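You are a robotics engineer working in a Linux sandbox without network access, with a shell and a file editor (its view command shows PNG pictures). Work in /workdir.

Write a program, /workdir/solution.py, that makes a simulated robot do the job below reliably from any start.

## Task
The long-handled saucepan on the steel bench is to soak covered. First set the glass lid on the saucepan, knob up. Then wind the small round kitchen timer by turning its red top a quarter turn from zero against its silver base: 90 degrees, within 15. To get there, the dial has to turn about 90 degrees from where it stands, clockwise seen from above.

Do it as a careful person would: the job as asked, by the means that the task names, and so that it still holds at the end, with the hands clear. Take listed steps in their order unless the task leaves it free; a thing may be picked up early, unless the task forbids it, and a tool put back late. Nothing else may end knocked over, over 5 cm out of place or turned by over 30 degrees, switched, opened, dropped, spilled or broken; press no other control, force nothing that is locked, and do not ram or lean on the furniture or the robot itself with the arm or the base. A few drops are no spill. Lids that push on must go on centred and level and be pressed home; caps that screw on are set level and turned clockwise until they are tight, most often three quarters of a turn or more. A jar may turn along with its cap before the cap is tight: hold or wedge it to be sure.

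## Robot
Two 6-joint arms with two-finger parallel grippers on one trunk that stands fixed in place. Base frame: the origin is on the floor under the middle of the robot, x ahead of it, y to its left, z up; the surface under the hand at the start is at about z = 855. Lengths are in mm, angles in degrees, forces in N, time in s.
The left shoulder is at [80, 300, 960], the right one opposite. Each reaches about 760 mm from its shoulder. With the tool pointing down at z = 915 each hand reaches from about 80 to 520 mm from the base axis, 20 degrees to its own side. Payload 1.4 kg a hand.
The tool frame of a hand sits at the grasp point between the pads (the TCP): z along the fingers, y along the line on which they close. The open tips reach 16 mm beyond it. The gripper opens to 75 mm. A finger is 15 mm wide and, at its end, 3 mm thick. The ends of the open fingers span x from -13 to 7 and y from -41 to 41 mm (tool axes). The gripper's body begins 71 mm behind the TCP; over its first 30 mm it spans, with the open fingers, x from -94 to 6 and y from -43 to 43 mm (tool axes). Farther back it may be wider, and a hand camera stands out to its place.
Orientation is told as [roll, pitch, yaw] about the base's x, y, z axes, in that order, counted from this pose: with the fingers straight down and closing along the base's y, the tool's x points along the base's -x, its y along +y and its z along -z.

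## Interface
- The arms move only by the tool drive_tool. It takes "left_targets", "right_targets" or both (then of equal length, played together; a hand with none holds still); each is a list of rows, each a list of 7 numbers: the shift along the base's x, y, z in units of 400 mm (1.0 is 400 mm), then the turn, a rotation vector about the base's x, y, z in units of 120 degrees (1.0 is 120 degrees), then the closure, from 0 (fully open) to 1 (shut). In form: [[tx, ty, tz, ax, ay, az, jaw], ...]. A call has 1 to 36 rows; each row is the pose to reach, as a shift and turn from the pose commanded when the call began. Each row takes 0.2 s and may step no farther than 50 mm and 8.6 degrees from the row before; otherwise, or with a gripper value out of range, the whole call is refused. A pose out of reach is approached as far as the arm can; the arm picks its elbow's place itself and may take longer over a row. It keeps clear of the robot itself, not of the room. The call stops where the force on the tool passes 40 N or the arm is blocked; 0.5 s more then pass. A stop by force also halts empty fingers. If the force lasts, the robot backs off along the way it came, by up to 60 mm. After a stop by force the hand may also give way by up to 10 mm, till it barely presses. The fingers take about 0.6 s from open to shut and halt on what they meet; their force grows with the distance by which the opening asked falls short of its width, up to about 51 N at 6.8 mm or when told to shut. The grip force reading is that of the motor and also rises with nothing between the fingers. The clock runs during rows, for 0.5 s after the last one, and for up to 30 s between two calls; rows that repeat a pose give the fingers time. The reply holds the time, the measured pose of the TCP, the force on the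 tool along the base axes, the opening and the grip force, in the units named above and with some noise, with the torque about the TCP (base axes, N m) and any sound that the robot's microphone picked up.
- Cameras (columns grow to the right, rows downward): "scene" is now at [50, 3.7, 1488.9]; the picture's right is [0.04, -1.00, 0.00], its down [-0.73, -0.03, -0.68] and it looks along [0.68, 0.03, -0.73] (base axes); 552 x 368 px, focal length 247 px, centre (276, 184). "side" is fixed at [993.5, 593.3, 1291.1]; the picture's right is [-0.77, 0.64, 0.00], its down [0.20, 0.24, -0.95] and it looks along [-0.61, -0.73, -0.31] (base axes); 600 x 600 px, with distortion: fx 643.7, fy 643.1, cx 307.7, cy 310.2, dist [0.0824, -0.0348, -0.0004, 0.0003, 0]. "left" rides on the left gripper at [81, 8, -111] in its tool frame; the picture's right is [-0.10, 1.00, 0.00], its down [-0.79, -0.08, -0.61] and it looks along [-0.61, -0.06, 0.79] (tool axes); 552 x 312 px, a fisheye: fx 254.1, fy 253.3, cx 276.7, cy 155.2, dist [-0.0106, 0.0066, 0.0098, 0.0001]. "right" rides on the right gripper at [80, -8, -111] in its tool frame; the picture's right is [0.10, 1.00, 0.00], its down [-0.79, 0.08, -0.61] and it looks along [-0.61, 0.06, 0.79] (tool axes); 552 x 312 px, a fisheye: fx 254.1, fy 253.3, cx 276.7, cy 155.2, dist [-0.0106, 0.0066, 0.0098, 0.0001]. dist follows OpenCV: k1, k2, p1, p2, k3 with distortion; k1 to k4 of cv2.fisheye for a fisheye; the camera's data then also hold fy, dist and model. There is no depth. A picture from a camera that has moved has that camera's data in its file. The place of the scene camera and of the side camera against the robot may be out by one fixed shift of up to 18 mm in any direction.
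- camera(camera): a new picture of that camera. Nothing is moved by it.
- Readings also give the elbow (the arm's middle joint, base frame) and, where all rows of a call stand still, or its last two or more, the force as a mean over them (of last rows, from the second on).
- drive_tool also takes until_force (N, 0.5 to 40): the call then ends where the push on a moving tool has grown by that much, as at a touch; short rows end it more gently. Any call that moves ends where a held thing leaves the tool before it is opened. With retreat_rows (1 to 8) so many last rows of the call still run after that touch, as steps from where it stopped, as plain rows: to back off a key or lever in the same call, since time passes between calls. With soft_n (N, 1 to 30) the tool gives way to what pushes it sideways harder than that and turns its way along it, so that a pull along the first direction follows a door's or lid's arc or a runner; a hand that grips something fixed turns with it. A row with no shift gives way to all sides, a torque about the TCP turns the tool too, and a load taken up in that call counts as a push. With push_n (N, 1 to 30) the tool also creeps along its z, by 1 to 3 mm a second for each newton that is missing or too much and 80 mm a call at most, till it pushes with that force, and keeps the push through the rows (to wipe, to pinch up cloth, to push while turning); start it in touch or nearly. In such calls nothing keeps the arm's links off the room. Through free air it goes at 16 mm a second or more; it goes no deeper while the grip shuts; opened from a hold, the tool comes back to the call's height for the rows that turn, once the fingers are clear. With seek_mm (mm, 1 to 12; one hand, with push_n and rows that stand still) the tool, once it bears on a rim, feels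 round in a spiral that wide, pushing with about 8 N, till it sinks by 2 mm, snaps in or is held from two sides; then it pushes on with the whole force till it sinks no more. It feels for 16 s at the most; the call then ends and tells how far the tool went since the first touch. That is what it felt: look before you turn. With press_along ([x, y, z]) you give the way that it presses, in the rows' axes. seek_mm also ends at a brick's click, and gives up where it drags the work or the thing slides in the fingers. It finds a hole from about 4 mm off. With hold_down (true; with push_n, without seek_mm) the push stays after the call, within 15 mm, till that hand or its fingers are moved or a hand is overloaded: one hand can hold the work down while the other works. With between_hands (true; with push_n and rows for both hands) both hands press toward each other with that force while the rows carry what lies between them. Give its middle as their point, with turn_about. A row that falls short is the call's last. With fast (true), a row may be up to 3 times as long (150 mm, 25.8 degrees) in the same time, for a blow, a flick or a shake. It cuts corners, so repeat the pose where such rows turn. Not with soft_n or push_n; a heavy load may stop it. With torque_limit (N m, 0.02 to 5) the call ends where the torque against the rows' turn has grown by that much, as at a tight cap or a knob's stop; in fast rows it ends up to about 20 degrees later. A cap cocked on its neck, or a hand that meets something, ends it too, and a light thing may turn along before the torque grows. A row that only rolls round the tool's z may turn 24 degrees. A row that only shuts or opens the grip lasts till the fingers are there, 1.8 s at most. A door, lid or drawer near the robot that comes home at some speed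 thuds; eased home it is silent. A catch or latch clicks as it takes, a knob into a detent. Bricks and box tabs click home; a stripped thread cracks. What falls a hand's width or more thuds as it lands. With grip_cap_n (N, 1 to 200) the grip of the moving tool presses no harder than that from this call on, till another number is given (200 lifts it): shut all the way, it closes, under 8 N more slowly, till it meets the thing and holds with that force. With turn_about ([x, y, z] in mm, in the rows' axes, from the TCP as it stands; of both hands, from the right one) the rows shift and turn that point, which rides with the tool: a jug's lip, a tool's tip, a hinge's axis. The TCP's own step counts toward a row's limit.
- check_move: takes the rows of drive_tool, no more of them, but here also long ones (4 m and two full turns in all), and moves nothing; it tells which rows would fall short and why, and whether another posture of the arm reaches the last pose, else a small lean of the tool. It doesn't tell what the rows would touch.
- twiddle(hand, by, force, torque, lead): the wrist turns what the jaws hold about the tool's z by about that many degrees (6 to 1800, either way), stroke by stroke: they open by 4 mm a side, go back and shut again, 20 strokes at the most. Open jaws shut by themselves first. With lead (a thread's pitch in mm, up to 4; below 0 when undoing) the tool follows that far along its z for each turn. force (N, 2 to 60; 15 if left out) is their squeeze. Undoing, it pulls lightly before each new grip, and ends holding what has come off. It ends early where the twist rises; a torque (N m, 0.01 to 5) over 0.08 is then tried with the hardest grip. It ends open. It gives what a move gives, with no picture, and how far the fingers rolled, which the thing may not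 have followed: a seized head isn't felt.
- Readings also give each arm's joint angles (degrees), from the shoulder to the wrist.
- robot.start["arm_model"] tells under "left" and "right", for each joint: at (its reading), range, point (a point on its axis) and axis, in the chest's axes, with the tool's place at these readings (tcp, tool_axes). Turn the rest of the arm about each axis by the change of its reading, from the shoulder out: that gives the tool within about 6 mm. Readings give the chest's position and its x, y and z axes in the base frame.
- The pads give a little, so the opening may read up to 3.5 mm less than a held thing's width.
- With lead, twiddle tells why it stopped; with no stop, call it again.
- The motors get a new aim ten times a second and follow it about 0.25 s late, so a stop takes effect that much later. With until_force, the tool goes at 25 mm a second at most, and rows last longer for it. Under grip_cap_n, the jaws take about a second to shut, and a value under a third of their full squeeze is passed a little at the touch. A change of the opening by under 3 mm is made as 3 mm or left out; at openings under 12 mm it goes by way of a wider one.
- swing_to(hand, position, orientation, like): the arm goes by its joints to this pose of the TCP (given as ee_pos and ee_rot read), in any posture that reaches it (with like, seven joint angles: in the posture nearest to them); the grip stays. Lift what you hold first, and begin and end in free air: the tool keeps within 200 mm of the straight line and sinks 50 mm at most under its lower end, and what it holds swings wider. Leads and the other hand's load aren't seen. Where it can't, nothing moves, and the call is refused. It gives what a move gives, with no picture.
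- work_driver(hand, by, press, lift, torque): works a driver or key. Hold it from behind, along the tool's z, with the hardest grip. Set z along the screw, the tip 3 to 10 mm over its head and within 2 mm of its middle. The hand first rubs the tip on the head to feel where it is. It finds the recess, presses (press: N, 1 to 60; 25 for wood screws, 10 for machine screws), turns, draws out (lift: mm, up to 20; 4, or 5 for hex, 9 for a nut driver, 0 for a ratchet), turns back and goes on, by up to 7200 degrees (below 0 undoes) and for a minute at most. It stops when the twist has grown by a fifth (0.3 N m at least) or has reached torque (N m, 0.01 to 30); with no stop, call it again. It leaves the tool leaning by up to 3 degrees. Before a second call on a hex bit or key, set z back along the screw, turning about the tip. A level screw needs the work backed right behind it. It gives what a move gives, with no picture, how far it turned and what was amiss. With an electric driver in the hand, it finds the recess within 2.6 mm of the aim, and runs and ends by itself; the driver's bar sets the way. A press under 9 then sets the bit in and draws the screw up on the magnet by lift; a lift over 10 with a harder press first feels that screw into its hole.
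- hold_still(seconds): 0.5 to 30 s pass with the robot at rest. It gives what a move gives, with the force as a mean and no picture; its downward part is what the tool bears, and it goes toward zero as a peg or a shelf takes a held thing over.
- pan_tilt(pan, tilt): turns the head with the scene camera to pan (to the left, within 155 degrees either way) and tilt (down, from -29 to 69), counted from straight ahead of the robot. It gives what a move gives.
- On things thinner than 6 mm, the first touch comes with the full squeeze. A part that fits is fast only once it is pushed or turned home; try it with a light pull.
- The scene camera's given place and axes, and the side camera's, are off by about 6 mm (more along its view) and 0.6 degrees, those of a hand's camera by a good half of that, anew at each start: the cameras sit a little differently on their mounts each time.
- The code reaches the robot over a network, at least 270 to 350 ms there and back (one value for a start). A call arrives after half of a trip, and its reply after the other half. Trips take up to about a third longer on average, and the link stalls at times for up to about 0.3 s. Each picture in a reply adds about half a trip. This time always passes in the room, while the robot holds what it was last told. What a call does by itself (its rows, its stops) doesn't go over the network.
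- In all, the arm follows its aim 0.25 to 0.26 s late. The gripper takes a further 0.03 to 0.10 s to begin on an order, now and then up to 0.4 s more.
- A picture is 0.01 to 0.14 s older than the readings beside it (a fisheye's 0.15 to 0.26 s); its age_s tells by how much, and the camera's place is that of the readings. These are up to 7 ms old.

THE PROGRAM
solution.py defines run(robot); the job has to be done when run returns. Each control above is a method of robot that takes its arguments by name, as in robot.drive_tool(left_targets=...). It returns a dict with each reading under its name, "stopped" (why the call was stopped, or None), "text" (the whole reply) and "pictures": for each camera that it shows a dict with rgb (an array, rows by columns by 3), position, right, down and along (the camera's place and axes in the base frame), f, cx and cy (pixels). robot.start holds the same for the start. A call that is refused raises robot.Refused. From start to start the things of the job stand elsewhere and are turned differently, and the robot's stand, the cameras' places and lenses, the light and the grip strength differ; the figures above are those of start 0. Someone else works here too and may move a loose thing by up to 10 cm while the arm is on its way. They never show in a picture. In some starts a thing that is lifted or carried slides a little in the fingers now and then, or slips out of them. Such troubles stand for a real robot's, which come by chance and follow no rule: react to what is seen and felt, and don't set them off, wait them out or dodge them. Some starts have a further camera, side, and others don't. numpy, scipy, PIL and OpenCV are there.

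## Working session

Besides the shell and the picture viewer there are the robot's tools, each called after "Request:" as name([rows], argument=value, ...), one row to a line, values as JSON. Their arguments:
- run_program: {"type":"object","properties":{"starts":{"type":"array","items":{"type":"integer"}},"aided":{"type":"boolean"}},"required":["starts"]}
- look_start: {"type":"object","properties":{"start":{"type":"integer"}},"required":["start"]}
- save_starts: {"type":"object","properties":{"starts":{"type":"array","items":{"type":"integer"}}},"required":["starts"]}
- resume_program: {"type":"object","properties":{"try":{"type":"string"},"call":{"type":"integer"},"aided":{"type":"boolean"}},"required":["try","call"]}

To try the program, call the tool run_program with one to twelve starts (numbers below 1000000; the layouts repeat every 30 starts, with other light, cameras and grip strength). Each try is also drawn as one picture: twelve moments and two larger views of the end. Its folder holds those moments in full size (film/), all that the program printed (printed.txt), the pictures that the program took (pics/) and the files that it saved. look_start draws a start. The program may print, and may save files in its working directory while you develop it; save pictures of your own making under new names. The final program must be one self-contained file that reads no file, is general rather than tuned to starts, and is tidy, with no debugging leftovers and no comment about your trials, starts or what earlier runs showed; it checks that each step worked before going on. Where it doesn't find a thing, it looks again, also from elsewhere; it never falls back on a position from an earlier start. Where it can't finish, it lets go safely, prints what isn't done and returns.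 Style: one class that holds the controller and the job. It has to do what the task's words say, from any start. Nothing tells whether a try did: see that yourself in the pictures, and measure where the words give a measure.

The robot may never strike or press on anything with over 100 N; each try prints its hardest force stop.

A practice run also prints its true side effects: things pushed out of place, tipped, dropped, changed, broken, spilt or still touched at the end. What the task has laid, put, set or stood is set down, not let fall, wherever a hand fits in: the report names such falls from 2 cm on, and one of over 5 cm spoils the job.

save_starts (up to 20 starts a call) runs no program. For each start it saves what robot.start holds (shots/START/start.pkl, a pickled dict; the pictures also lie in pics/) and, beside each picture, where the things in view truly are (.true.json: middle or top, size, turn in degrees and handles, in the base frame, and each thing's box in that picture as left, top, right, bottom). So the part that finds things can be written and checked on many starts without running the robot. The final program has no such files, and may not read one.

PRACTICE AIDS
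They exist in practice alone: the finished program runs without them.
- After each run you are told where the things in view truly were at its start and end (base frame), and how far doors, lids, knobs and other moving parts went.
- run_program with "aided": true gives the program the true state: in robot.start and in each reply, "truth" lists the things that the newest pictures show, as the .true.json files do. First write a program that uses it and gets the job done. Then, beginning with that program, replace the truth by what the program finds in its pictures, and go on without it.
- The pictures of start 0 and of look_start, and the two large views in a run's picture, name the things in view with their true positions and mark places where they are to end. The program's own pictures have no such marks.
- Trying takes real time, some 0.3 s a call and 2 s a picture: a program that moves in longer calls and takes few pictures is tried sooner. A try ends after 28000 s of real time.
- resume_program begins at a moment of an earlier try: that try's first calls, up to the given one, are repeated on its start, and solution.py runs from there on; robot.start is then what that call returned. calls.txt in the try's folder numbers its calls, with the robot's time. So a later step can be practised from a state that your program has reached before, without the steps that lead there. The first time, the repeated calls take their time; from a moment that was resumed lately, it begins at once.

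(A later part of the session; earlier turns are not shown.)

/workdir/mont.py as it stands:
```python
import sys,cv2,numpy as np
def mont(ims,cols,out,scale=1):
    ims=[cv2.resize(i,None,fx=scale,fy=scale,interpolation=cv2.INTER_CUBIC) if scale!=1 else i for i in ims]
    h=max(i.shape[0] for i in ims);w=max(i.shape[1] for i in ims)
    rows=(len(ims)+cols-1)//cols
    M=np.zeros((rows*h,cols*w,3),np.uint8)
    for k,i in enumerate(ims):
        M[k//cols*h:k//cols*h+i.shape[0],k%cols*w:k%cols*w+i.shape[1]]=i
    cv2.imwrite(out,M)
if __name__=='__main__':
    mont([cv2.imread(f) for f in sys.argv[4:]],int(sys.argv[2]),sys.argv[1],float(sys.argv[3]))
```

```bash
cd /workdir; ls; cat job.py
```

```text
aid.py
ex1.py
ex2.py
ex3.py
exbase.py
exp.py
geo.py
hv.py
ident.py
job.py
kin.py
mont.py
pics
runs
shots
solution.py
start0
t1.py
tab.py
v
"""Cover the saucepan with its glass lid, then wind the kitchen timer a quarter turn."""
import numpy as np
from scipy.spatial.transform import Rotation

UP = np.array([0., 0., 1.])
OTHER = {'left': 'right', 'right': 'left'}
SIDE = {'left': 1, 'right': -1}
PAN_RIM = 93
KNOB = 41
SEAT = 5


def unit(v):
    return v / np.linalg.norm(v)


def turn(axis, degrees):
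    return Rotation.from_rotvec(np.radians(degrees) * np.asarray(axis, float)).as_matrix()


def rotvec(matrix):
    return Rotation.from_matrix(matrix).as_rotvec(degrees=True)


def between(a, b):
    axis = np.cross(a, b)
    return turn(axis / (np.linalg.norm(axis) + 1e-9), np.degrees(np.arctan2(np.linalg.norm(axis), a @ b)))


def angle(a, b):
    return np.degrees(np.arccos(np.clip(a @ b, -1, 1)))


def level(v):
    return np.array([v[0], v[1], 0.])


def tool(heading, lean, roll=0):
    yaw = np.degrees(np.arctan2(heading[1], heading[0]))
    return turn(UP, yaw) @ turn([0, 1, 0], -lean) @ np.diag([-1., 1., -1.]) @ turn(UP, roll)


class Setback(Exception):
    pass


class Job:
    def __init__(self, robot):
        self.robot = robot
        self.state = dict(robot.start)
        self.jaw = {'left': 0., 'right': 0.}
        self.bench = 855.

    def call(self, name, **args):
        reply = getattr(self.robot, name)(**args)
        self.state.update(reply)
        return reply

    def note(self, *a):
        pass

    def position(self, hand):
        return np.array(self.state[hand + '_ee_pos'], float)

    def axes(self, hand):
        return Rotation.from_euler('xyz', self.state[hand + '_ee_rot'], degrees=True).as_matrix() @ np.diag([-1., 1., -1.])

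    def lean(self, hand):
        return angle(self.axes(hand)[:, 2], -UP)

    def width(self, hand):
        return self.state[hand + '_width']

    def pivot(self, hand):
        return np.array([60., 300. * SIDE[hand], 960.])

    def heading(self, hand, point):
        return unit(level(point - self.pivot(hand)))

    def distance(self, hand, point):
        return np.linalg.norm(level(point - self.pivot(hand)))

    def reach(self, lean, z):
        s, c = np.sin(np.radians(lean)), np.cos(np.radians(lean))
        return 20 + np.sqrt(max(510 ** 2 - (z + 240 * c + 43 * s - 960) ** 2, 0)) + 240 * s - 43 * c

    def lean_for(self, hand, point, least, most, spare=10):
        need = self.distance(hand, point) + spare
        return next((a for a in np.arange(least, most) if self.reach(a, point[2]) >= need), most)

    def move(self, hand, shift=(0, 0, 0), spin=(0, 0, 0), pace=30, **options):
        shift, spin = np.array(shift, float), np.array(spin, float)
        n = int(np.clip(np.ceil(max(np.linalg.norm(shift) / pace, np.linalg.norm(spin) / 7)), 1, 35))
        rows = [[*(shift * k / 400), *(spin * k / 120), self.jaw[hand]] for k in np.minimum(np.arange(1, n + 2) / n, 1)]
        held = self.jaw[hand] == 1 and self.width(hand) > 25
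        reply = self.call('drive_tool', **{hand + '_targets': rows}, **options)
        if held and self.width(hand) < 25:
            raise Setback('the %s hand lost its hold' % hand)
        return reply

    def go(self, hand, position, axes=None, within=None, **options):
        for _ in range(1 if within is None else 4):
            spin = np.zeros(3) if axes is None else rotvec(axes @ self.axes(hand).T)
            self.move(hand, position - self.position(hand), spin, **options)
            if within is None or np.linalg.norm(position - self.position(hand)) < within:
                break

    def grip(self, hand, force):
        self.jaw[hand] = 1.
        self.move(hand, grip_cap_n=force)
        return self.width(hand)

    def release(self, hand):
        self.jaw[hand] = 0.
        self.move(hand)

    def park(self, hand):
        here = self.position(hand)
        if here[2] < self.bench + 130:
            back = level(self.axes(hand)[:, 2]) * 50
            self.go(hand, level(here) - back + UP * (self.bench + 150))
        spot = np.array([350., 380. * SIDE[hand], self.bench + 190])
        self.go(hand, spot, tool(self.heading(hand, spot), 25))

    def pick_lid(self, hand, lid, lean):
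        knob = lid[0] + KNOB * lid[1]
        out = self.heading(hand, knob)
        view = knob - 95 * out + 55 * UP
        self.go(hand, view, tool(out, self.lean_for(hand, view, 42, 70)))
        lid = self.see_lid(hand, lid, 'far')
        knob = lid[0] + KNOB * lid[1]
        out = self.heading(hand, knob)
        axes = tool(out, lean)
        self.go(hand, knob - 45 * out + 18 * UP, axes, within=6)
        lid = self.see_lid(hand, lid, 'mid')
        self.go(hand, lid[0] + KNOB * lid[1], axes, within=4, pace=15)
        lid = self.see_lid(hand, lid, 'near')
        self.go(hand, lid[0] + KNOB * lid[1], axes, within=2.5, pace=15)
        if not 35 < self.grip(hand, 200) < 45:
            raise Setback('the knob is not between the fingers')
        self.see_lid(hand, lid, 'held')
        return self.axes(hand).T @ lid[1]

    def raise_load(self, hand, rise):
        start, axes = self.position(hand), self.axes(hand)
        self.move(hand, 35 * UP + 6 * self.heading(hand, start), -3 * axes[:, 1], pace=15)
        for _ in range(5):
            if self.position(hand)[2] - start[2] > rise:
                break
            self.move(hand, 12 * UP + level(start - self.position(hand)) / 2, rotvec(axes @ self.axes(hand).T) / 2)

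    def watch_pan(self, hand, pan):
        out = self.heading(hand, pan)
        view = pan - 160 * out + 130 * UP
        self.go(hand, view, tool(out, self.lean_for(hand, view, 40, 60)), within=10)
        return self.see_pan(hand, (pan, UP))

    def lay_lid(self, hand, held, pan, seen):
        eye = OTHER[hand]
        out = self.heading(hand, pan)
        flat = between(self.axes(hand) @ held, UP) @ self.axes(hand)
        flat = turn(UP, np.degrees(np.arctan2(np.cross(flat[:, 2], out)[2], flat[:, 2] @ out))) @ flat
        flat_lean = angle(flat[:, 2], -UP)
        hover = pan + (SEAT + KNOB + 45) * UP
        lean = self.lean_for(hand, pan + (SEAT + KNOB + 30) * UP, flat_lean - 4, flat_lean + 8, spare=0)
        pitch = lean - flat_lean
        short = max(5, self.distance(hand, pan) - self.reach(lean, pan[2] + SEAT + KNOB + 30))
        across = np.cross(UP, out)
        axes = turn(across, -pitch) @ flat
        self.note('lay', hand, 'flat', flat_lean, 'pitch', pitch, 'short', short)
        self.go(hand, hover - (short + 10) * out, axes)
        for look in range(5):
            seen = self.see_pan(eye, seen, 'hover')
            lid = self.see_held_lid(eye, hand, held)
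            upright = between(seen[1], UP)
            offset, normal = upright @ (lid[0] - seen[0]), upright @ lid[1]
            miss = level(-short * out - offset)
            fix = between(normal, turn(across, -pitch) @ UP)
            swing = fix @ (KNOB * normal) - KNOB * normal
            spot = self.position(hand) + miss + swing
            axes = fix @ self.axes(hand)
            seat = spot[2] - offset[2] + SEAT
            self.note('hover', offset, normal, miss, rotvec(fix))
            if look and np.linalg.norm(miss) < 3 and np.linalg.norm(rotvec(fix)) < 2.5:
                break
            self.go(hand, level(spot) + UP * (seat + 36 - 2 * look), axes)
        lag = 0
        for _ in range(22):
            before = self.position(hand)
            if before[2] > seat + 14 + 1.5 * max(pitch, 0):
                self.move(hand, 0.7 * level(spot - before) - 6 * UP, 0.5 * rotvec(axes @ self.axes(hand).T), pace=4)
                continue
            push = out * 2.5 * (lag > 3 and pitch < 0)
            self.move(hand, push - 6 * UP, pace=4)
            lag += 6 + self.position(hand)[2] - before[2]
            self.note('down', lag, self.position(hand) - spot, self.position(hand)[2] - seat, self.lean(hand) - flat_lean)
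            if lag > 38:
                break
        self.release(hand)
        self.move(hand, 45 * UP - 90 * out)
        lid = self.see_resting_lid(eye, seen)
        return lid, angle(lid[1], seen[1]) < 1.6

    def cover_pan(self):
        found = self.survey()
        pan, lid = found['pan'], (found['lid'], UP)
        hand = 'right'
        seen = self.watch_pan('left', pan)
        held = self.pick_lid(hand, lid, 61)
        self.raise_load(hand, 10)
        here = self.position(hand)
        self.move(hand, [min(pan[0] - 125 - here[0], 0), 0, 5])
        self.go(hand, level(self.position(hand)) + UP * (pan[2] + 100))
        for attempt in range(5):
            seen = self.see_pan(OTHER[hand], seen, 'before')
            lid, seated = self.lay_lid(hand, held, pan, seen)
            self.note('LAID', attempt, seated)
            if seated:
                break
            if self.distance(hand, pan) > 690 and self.distance(OTHER[hand], pan) < self.distance(hand, pan):
                seen = self.watch_pan(hand, pan)
                hand = OTHER[hand]
            lean = self.lean_for(hand, pan + (SEAT + KNOB + 40) * UP, 54, 76) + 4
            lean -= np.degrees(np.arcsin(lid[1] @ self.heading(hand, pan)))
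            held = self.pick_lid(hand, lid, max(lean, self.lean_for(hand, lid[0] + KNOB * UP, 45, 76)))
            self.raise_load(hand, 35)
        self.park('right')
        self.park('left')

    def pick_timer(self, timer):
        out = self.heading('left', timer)
        lean = self.lean_for('left', timer + 15 * UP, 25, 50)
        axes = tool(out, lean)
        self.go('left', timer + 70 * UP - 55 * out, axes)
        timer = self.see_timer(timer, 'far')
        self.go('left', timer + 32 * UP - 12 * out, axes, within=4)
        timer = self.see_timer(timer, 'mid')
        self.go('left', timer + 9 * UP, axes, within=3, pace=10)
        timer = self.see_timer(timer, 'near')
        self.go('left', timer, axes, within=2, pace=10)
        if not 57 < self.grip('left', 40) < 65:
            raise Setback('the dial is not between the fingers')
        self.see_timer(timer, 'held')

    def wind_timer(self):
        found = self.survey()
        pan = found['pan']
        self.pick_timer(found['timer'])
        home, axes = self.position('left'), self.axes('left')
        out = self.heading('left', home)
        self.move('left', 70 * UP - 25 * out)
        station = np.array([pan[0] - 195, 80, self.bench + 145])
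        top = turn(UP, -8) @ [0, 1, 0]
        upright = tool([1, 0], self.lean('left')) @ axes.T
        self.go('left', station + 15 * UP, turn(UP, -8) @ turn([1, 0, 0], -90) @ tool([1, 0], 0) @ tool(out, 0).T @ axes)
        self.go('left', station)
        self.see_timer(home, 'station')
        top = self.axes('left') @ axes.T @ UP
        foot = self.position('left') - 56 * top
        facing = between(level(top) / np.linalg.norm(level(top)), top) @ tool(top, 90, -46)
        self.go('right', foot - 110 * top, facing)
        for gap, within in ((45, 4), (22, 2.5), (-9, 2.5)):
            foot, top = self.see_foot(foot, top, gap)
            facing = between(self.axes('right')[:, 2], top) @ self.axes('right')
            self.go('right', foot - gap * top, facing, within=within, pace=15)
        self.see_foot(foot, top, 'in')
        if not 57 < self.grip('right', 40) < 65:
            raise Setback('the base is not between the fingers')
        self.see_timer(home, 'before')
        first = self.axes('left').T @ self.axes('right')
        wound = 0
        for _ in range(4):
            self.move('right', spin=(93 - wound) * self.axes('right')[:, 2])
            wound = rotvec(first.T @ self.axes('left').T @ self.axes('right'))[2]
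            self.note('wound', wound)
            if abs(wound - 93) < 2.5:
                break
        self.see_timer(home, 'after')
        self.release('right')
        self.move('right', -110 * top)
        self.go('left', home + 60 * UP - 20 * out, axes)
        self.go('left', home + 18 * UP, axes)
        self.see_timer(home, 'over')
        lag = 0
        for _ in range(12):
            before = self.position('left')
            self.move('left', level(home - before) / 2 * (lag < 3) - 5 * UP, pace=3)
            lag += 5 + self.position('left')[2] - before[2]
            if lag > 3.5 and before[2] < home[2] + 10:
                break
        self.release('left')
        self.move('left', 70 * UP - 50 * out)
        self.see_timer(home, 'end')

    def run(self):
        self.park('left')
        self.park('right')
        self.call('pan_tilt', pan=0, tilt=45)
        for step in (self.cover_pan, self.wind_timer):
            for attempt in range(3):
                try:
                    step()
                    break
                except Setback as trouble:
                    print(trouble)
                    self.note('SETBACK', trouble)
                    for hand in OTHER:
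                        self.release(hand)
                    for hand in OTHER:
                        self.park(hand)
```

```bash
cd /workdir; cat aid.py; cat geo.py; cat hv.py; ls runs; ls runs/014_start6; ls shots/0 shots/0/pics
```

```text
import pickle
np.set_printoptions(precision=1, suppress=True, linewidth=200)
class Aided(Job):
    def __init__(s, robot):
        s.truth = {}; s.shots = []; s.f = open('debug.txt', 'w'); s.n = 0; s.prev = {}
        s.take(robot.start); super().__init__(robot)
    def take(s, o):
        for t in o.get('truth') or []: s.truth[t['name']] = t
    def note(s, *a):
        print('   #', *[np.round(x, 1) if isinstance(x, float) else (x.round(2) if isinstance(x, np.ndarray) else x) for x in a], file=s.f, flush=True)
    def call(s, name, **k):
        o = super().call(name, **k); s.take(o); s.n += 1
        if name == 'drive_tool':
            h = 'left' if 'left_targets' in k else 'right'; r = np.array(k[h + '_targets'][-1])
            T = s.truth; l, t, p = T['saucepan lid'], T['kitchen timer'], T['saucepan']
            print(s.n, s.state['t'], h, r[:3] * 400, r[3:6] * 120, r[6], '->', s.position(h), s.state[h + '_ee_rot'], s.width(h), 'F', s.state[h + '_wrist_force'],
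                  '| lid', l['centre'], l['tilt'], 'pan', s.tpan()[0][:2], 'tim', t['centre'], t['tilt'], T['dial']['now'], o['stopped'] or '', file=s.f, flush=True)
        return o
    def shot(s, cam, tag):
        o = s.call('camera', camera=cam)
        s.shots.append(dict(tag=tag, cam=cam, n=s.n, pic=o['pictures'][cam], truth=dict(s.truth), state={k: v for k, v in s.state.items() if k not in ('pictures', 'truth')}))
    def tpan(s):
        p = s.truth['saucepan']; a = np.radians(p['yaw'])
        return np.r_[np.array(p['centre'][:2]) - 83 * np.array([np.cos(a), np.sin(a)]), 948], UP
    def tlid(s):
        l = s.truth['saucepan lid']; k = np.array(l['handles'][0]); d = level(k - l['centre'])
        n = UP if not d.any() else turn(unit(np.cross(UP, d)), l['tilt']) @ UP
        return k - KNOB * n, n
    def ttimer(s):
        c = np.array(s.truth['kitchen timer']['centre']); d = np.array(s.truth['dial']['centre']); a = unit(d - c)
        return c, a
    def survey(s):
        s.shot('scene', 'survey'); c, a = s.ttimer()
        return dict(pan=s.tpan()[0], lid=s.tlid()[0], timer=c + 39 * UP)
    def see_lid(s, hand, lid, tag): s.shot(hand, 'lid_' + tag); return s.tlid()
    def see_pan(s, hand, pan, tag='first'): s.shot(hand, 'pan_' + tag); return s.tpan()
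    def see_held_lid(s, eye, hand, held):
        c, n = s.tlid(); m = s.axes(hand) @ held
        return c + KNOB * (n - m), m
    def see_resting_lid(s, eye, seen): s.shot(eye, 'rest'); s.shot('scene', 'rest_scene'); return s.tlid()
    def see_timer(s, timer, tag): s.shot('left', 'timer_' + tag); c, a = s.ttimer(); return c + 39 * UP
    def see_foot(s, foot, top, tag): s.shot('right', 'foot_%s' % tag); c, a = s.ttimer(); return c - 17 * top, top

def run(robot):
    j = Aided(robot)
    try: j.run()
    finally: pickle.dump(j.shots, open('shots.pkl', 'wb'))
import numpy as np,cv2,pickle,json
def axes(c): return np.array([c['right'],c['down'],c['along']],float)
def proj(c,P):
    q=(np.asarray(P,float)-np.array(c['position']))@axes(c).T
    m=c.get('model');f=c['f'];fy=c.get('fy',f)
    if m=='fisheye':
        r=np.hypot(q[...,0],q[...,1])+1e-9;t=np.arctan2(r,q[...,2]);k=c['dist']
        s=t*(1+k[0]*t**2+k[1]*t**4+k[2]*t**6+k[3]*t**8)/r
        x,y=q[...,0]*s,q[...,1]*s
    else:
        x,y=q[...,0]/q[...,2],q[...,1]/q[...,2]
        if m=='radial':
            k=c['dist'];r2=x*x+y*y;s=1+k[0]*r2+k[1]*r2*r2+k[4]*r2**3
            x,y=x*s+2*k[2]*x*y+k[3]*(r2+2*x*x),y*s+k[2]*(r2+2*y*y)+2*k[3]*x*y
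    return np.stack([c['cx']+f*x,c['cy']+fy*y],-1)
def circ(x,y,z,r,n=90):
    a=np.linspace(0,2*np.pi,n,endpoint=False);return np.c_[x+r*np.cos(a),y+r*np.sin(a),np.full(n,z)]
def draw(c,sets,S=2,flip=None,crop=None):
    im=cv2.resize(np.ascontiguousarray(c['rgb'][...,::-1]),None,fx=S,fy=S,interpolation=cv2.INTER_CUBIC)
    cols=[(0,255,0),(255,255,0),(0,255,255),(255,0,255)]
    for k,P in enumerate(sets):
        for u in (proj(c,P)+.5)*S-.5:
            if np.all(np.abs(u)<1e4): cv2.circle(im,(int(round(u[0])),int(round(u[1]))),1,cols[k%4],-1)
    if crop is not None: im=im[max(0,int(crop[1]*S)):int(crop[3]*S),max(0,int(crop[0]*S)):int(crop[2]*S)]
    if flip or (flip is None and c.get('model')=='fisheye'): im=im[::-1,::-1].copy()
    return im
def pics(log):
    return [(i,n,p) for i,(_,_,o) in enumerate(log) for n,p in (o.get('pictures') or {}).items()]
import sys,cv2,glob,os
from mont import mont
ims=[]
for f in sys.argv[4:]:
    i=cv2.imread(f)
    if 'left' in os.path.basename(f) or 'right' in os.path.basename(f): i=i[::-1,::-1].copy()
    cv2.putText(i,os.path.basename(f)[:-4],(60,15),0,.5,(0,255,0),1);ims.append(i)
mont(ims,int(sys.argv[2]),sys.argv[1],float(sys.argv[3]))
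003_start0
004_start0
005_start16
006_start1
006_start13
006_start19
006_start28
006_start4
006_start5
007_start16
008_start0
009_start0
010_start0
011_start16
012_start16
013_start0
013_start1
013_start2
013_start3
013_start4
013_start5
014_start11
014_start12
014_start14
014_start15
014_start17
014_start20
014_start25
014_start26
014_start6
014_start9
calls.txt
debug.txt
film
film.png
pics
printed.txt
shots.pkl
solution.py
shots/0:
pics
start.pkl

shots/0/pics:
000_left.json
000_left.png
000_left.true.json
000_right.json
000_right.png
000_right.true.json
000_scene.json
000_scene.png
000_scene.true.json
000_side.json
000_side.png
000_side.true.json
```

```bash
cd /workdir; cat mont.py; python3 -c "
import pickle
S=pickle.load(open('runs/014_start6/shots.pkl','rb'))
for s in S: print(s['tag'],s['cam'],s['n'])
s=S[0]
print({k:(v if k!='rgb' else v.shape) for k,v in s['pic'].items()})
print({k:(v if k!='rgb' else v.shape) for k,v in S[1]['pic'].items()})
print(s['state'].keys())
for k,v in s['truth'].items(): print(k,v)
"; python3 hv.py v/a.png 2 1.4 shots/0/pics/000_scene.png shots/7/pics/000_scene.png shots/13/pics/000_scene.png shots/22/pics/000_scene.png
```

```text
import sys,cv2,numpy as np
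def mont(ims,cols,out,scale=1):
    ims=[cv2.resize(i,None,fx=scale,fy=scale,interpolation=cv2.INTER_CUBIC) if scale!=1 else i for i in ims]
    h=max(i.shape[0] for i in ims);w=max(i.shape[1] for i in ims)
    rows=(len(ims)+cols-1)//cols
    M=np.zeros((rows*h,cols*w,3),np.uint8)
    for k,i in enumerate(ims):
        M[k//cols*h:k//cols*h+i.shape[0],k%cols*w:k%cols*w+i.shape[1]]=i
    cv2.imwrite(out,M)
if __name__=='__main__':
    mont([cv2.imread(f) for f in sys.argv[4:]],int(sys.argv[2]),sys.argv[1],float(sys.argv[3]))
survey scene 6
pan_first left 8
lid_far right 10
lid_mid right 12
lid_near right 14
lid_held right 17
pan_before left 24
pan_hover left 26
pan_hover left 28
rest left 41
rest_scene scene 42
survey scene 45
timer_far left 47
timer_mid left 49
timer_near left 51
timer_held left 56
timer_station left 60
foot_45 right 62
foot_22 right 64
foot_-9 right 66
foot_in right 68
timer_before left 70
timer_after left 72
timer_over left 77
timer_end left 84
{'position': array([5.2200e+01, 1.0000e-01, 1.4923e+03]), 'right': array([ 8.e-04, -1.e+00,  0.e+00]), 'down': array([-7.068e-01, -5.000e-04, -7.074e-01]), 'along': array([ 7.074e-01,  5.000e-04, -7.068e-01]), 'f': 262.2, 'cx': 276.0, 'cy': 184.0, 'age_s': 0.023, 'rgb': (368, 552, 3)}
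{'position': array([ 373.3,  144.5, 1113.3]), 'right': array([0.5236, 0.8496, 0.0632]), 'down': array([ 0.1358, -0.1565,  0.9783]), 'along': array([ 0.841 , -0.5037, -0.1973]), 'f': 254.1, 'cx': 276.7, 'cy': 155.2, 'fy': 253.3, 'dist': array([-0.0106,  0.0066,  0.0098,  0.0001]), 'model': 'fisheye', 'age_s': 0.258, 'rgb': (312, 552, 3)}
dict_keys(['stopped', 'text', 't', 'left_ee_pos', 'left_ee_rot', 'left_wrist_force', 'left_wrist_torque', 'left_width', 'left_finger_force', 'left_joint angles', 'left_elbow', 'right_ee_pos', 'right_ee_rot', 'right_wrist_force', 'right_wrist_torque', 'right_width', 'right_finger_force', 'right_joint angles', 'right_elbow', 'chest position', 'chest axes', 'head pan, tilt', 'arm_model', "left joints allow a turn about the tool's z of", "right joints allow a turn about the tool's z of", 'taken'])
saucepan lid {'name': 'saucepan lid', 'centre': [570.0, -220.0, 884.0], 'size': [180.0, 180.0, 58.0], 'yaw': -90.0, 'tilt': 0, 'foot_top_z': [855.0, 913.0], 'handles': [[570.0, -220.0, 907.0]]}
saucepan {'name': 'saucepan', 'centre': [630.0, -83.0, 904.0], 'size': [344.0, 178.0, 97.0], 'yaw': -90.0, 'tilt': 0, 'foot_top_z': [855.0, 952.0], 'handles': [[630.0, -193.0, 940.0]]}
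dial {'name': 'dial', 'centre': [576.0, 145.0, 903.0], 'moves': 'turns', 'axis': [0.0, 0.0, -1.0], 'pivot': [576.0, 145.0, 894.0], 'now': 0.0, 'shut_open': [0.0, 355.0]}
kitchen timer {'name': 'kitchen timer', 'centre': [576.0, 145.0, 872.0], 'size': [62.0, 62.0, 34.0], 'yaw': 59.0, 'tilt': 0, 'foot_top_z': [855.0, 889.0]}
cutlery drawer {'name': 'cutlery drawer', 'centre': [564.0, -475.0, 680.0], 'handles': [[330.0, -475.0, 760.0]], 'moves': 'slides', 'axis': [-1.0, 0.0, 0.0], 'now': 0.0, 'shut_open': [0.0, 400.0]}
sponge {'name': 'sponge', 'centre': [670.0, 530.0, 871.0], 'corners': [[707.0, 491.0, 858.0], [692.0, 579.0, 858.0], [633.0, 569.0, 858.0], [648.0, 481.0, 872.0]], 'top_z': 887.0}
utensil drawer {'name': 'utensil drawer', 'centre': [569.0, -5.0, 704.0], 'handles': [[330.0, -5.0, 760.0]], 'moves': 'slides', 'axis': [-1.0, 0.0, 0.0], 'now': 0.0, 'shut_open': [0.0, 400.0]}
carrot end {'name': 'carrot end', 'centre': [785.0, 225.0, 863.0], 'size': [31.0, 31.0, 17.0], 'yaw': -10.0, 'tilt': 0, 'foot_top_z': [855.0, 872.0]}
scouring pad {'name': 'scouring pad', 'centre': [800.0, -240.0, 860.0], 'size': [150.0, 100.0, 9.0], 'yaw': -90.0, 'tilt': 0, 'foot_top_z': [855.0, 864.0]}
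steam pan {'name': 'steam pan', 'centre': [760.0, -560.0, 905.0], 'size': [325.0, 265.0, 100.0], 'yaw': -90.0, 'tilt': 0, 'foot_top_z': [855.0, 955.0]}
```

View /workdir/v/a.png

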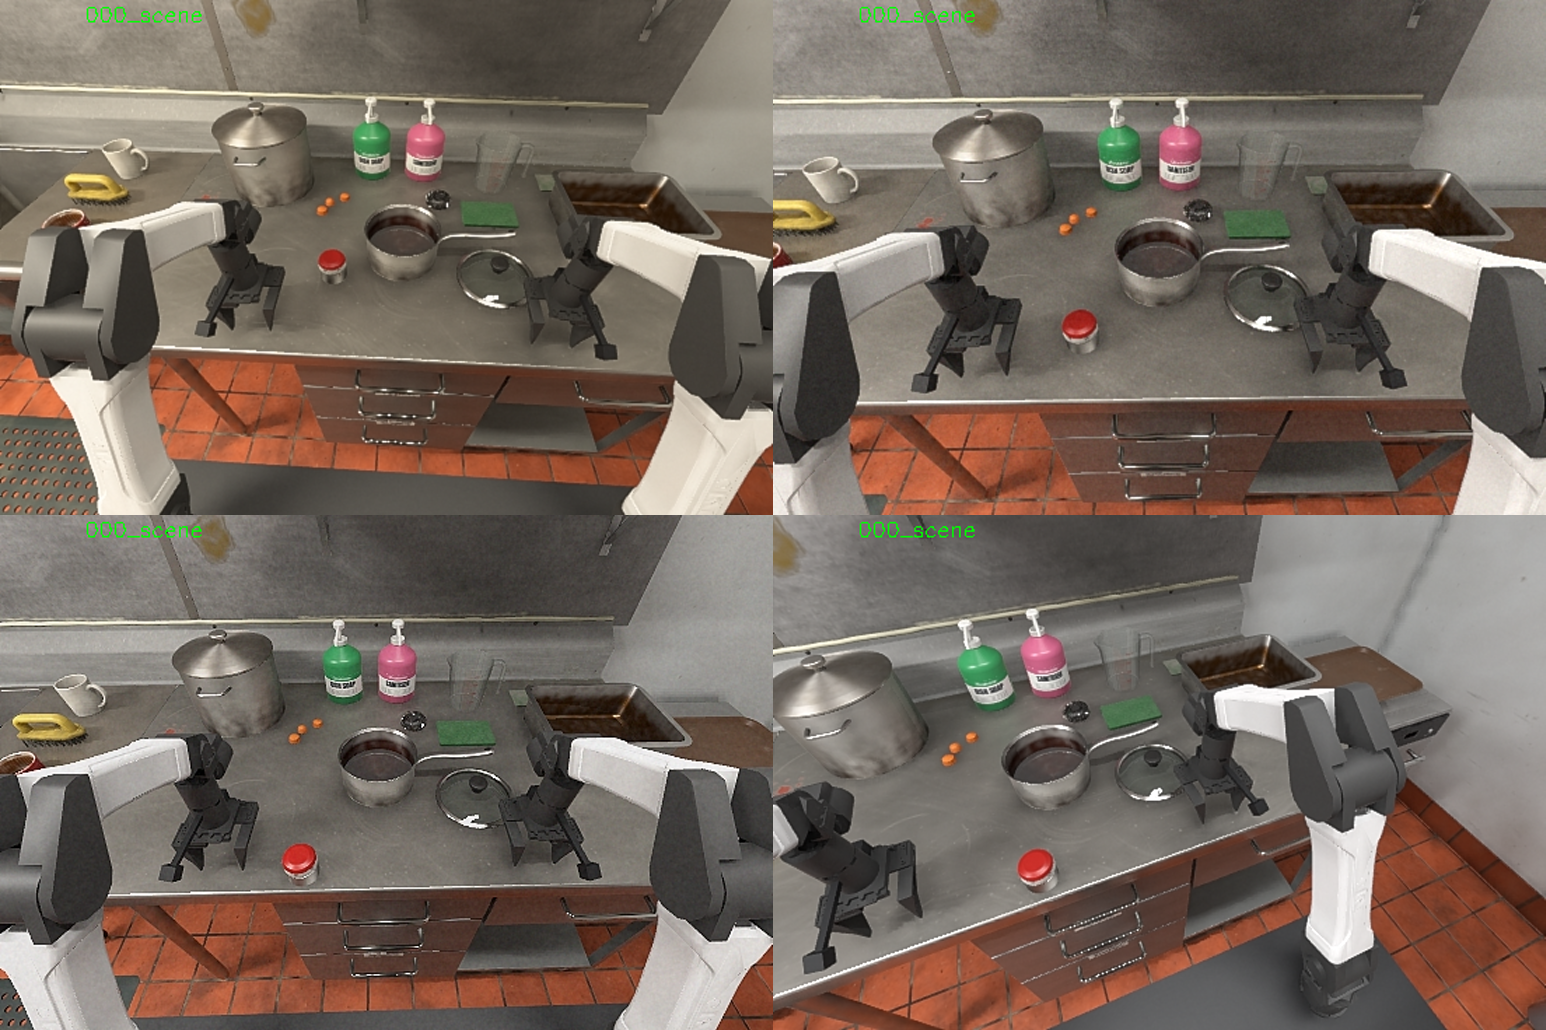

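```bash
cd /workdir; cat > ds.py <<'E'
import pickle,glob,numpy as np,cv2
from scipy.spatial.transform import Rotation
from mont import mont
UP=np.array([0,0,1.])
def load(pat='runs/01[34]_*'):
    D=[]
    for d in sorted(glob.glob(pat)):
        try: S=pickle.load(open(d+'/shots.pkl','rb'))
        except Exception: continue
        for s in S: s['run']=d[5:]; D.append(s)
    return D
def im(s,label=True):
    i=s['pic']['rgb'][...,::-1].copy()
    if s['cam']!='scene': i=i[::-1,::-1].copy()
    if label: cv2.putText(i,'%s %s %d'%(s['run'],s['tag'],s['n']),(5,12),0,.4,(0,255,0),1)
    return i
def unit(v): return v/np.linalg.norm(v)
def level(v): return np.array([v[0],v[1],0.])
def turn(a,d): return Rotation.from_rotvec(np.radians(d)*np.asarray(a,float)).as_matrix()
def tpan(s):
    p=s['truth']['saucepan'];a=np.radians(p['yaw'])
    return np.r_[np.array(p['centre'][:2])-83*np.array([np.cos(a),np.sin(a)]),948]
def tlid(s):
    l=s['truth']['saucepan lid'];k=np.array(l['handles'][0]);d=level(k-l['centre'])
    n=UP if not d.any() else turn(unit(np.cross(UP,d)),l['tilt'])@UP
    return k-41*n,n
def ttimer(s):
    c=np.array(s['truth']['kitchen timer']['centre']);d=np.array(s['truth']['dial']['centre']);return c,unit(d-c)
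def pose(s,h):
    return np.array(s['state'][h+'_ee_pos']),Rotation.from_euler('xyz',s['state'][h+'_ee_rot'],degrees=True).as_matrix()@np.diag([-1.,1,-1])
E
python3 -c "
from ds import *
D=load('runs/014_start6')
mont([im(s) for s in D[:11] if s['cam']!='scene'],3,'v/a.png',1.15)
mont([im(s) for s in D[12:] if s['cam']!='scene'][:12],3,'v/b.png',1.15)
"
```

```text
(no output)
```

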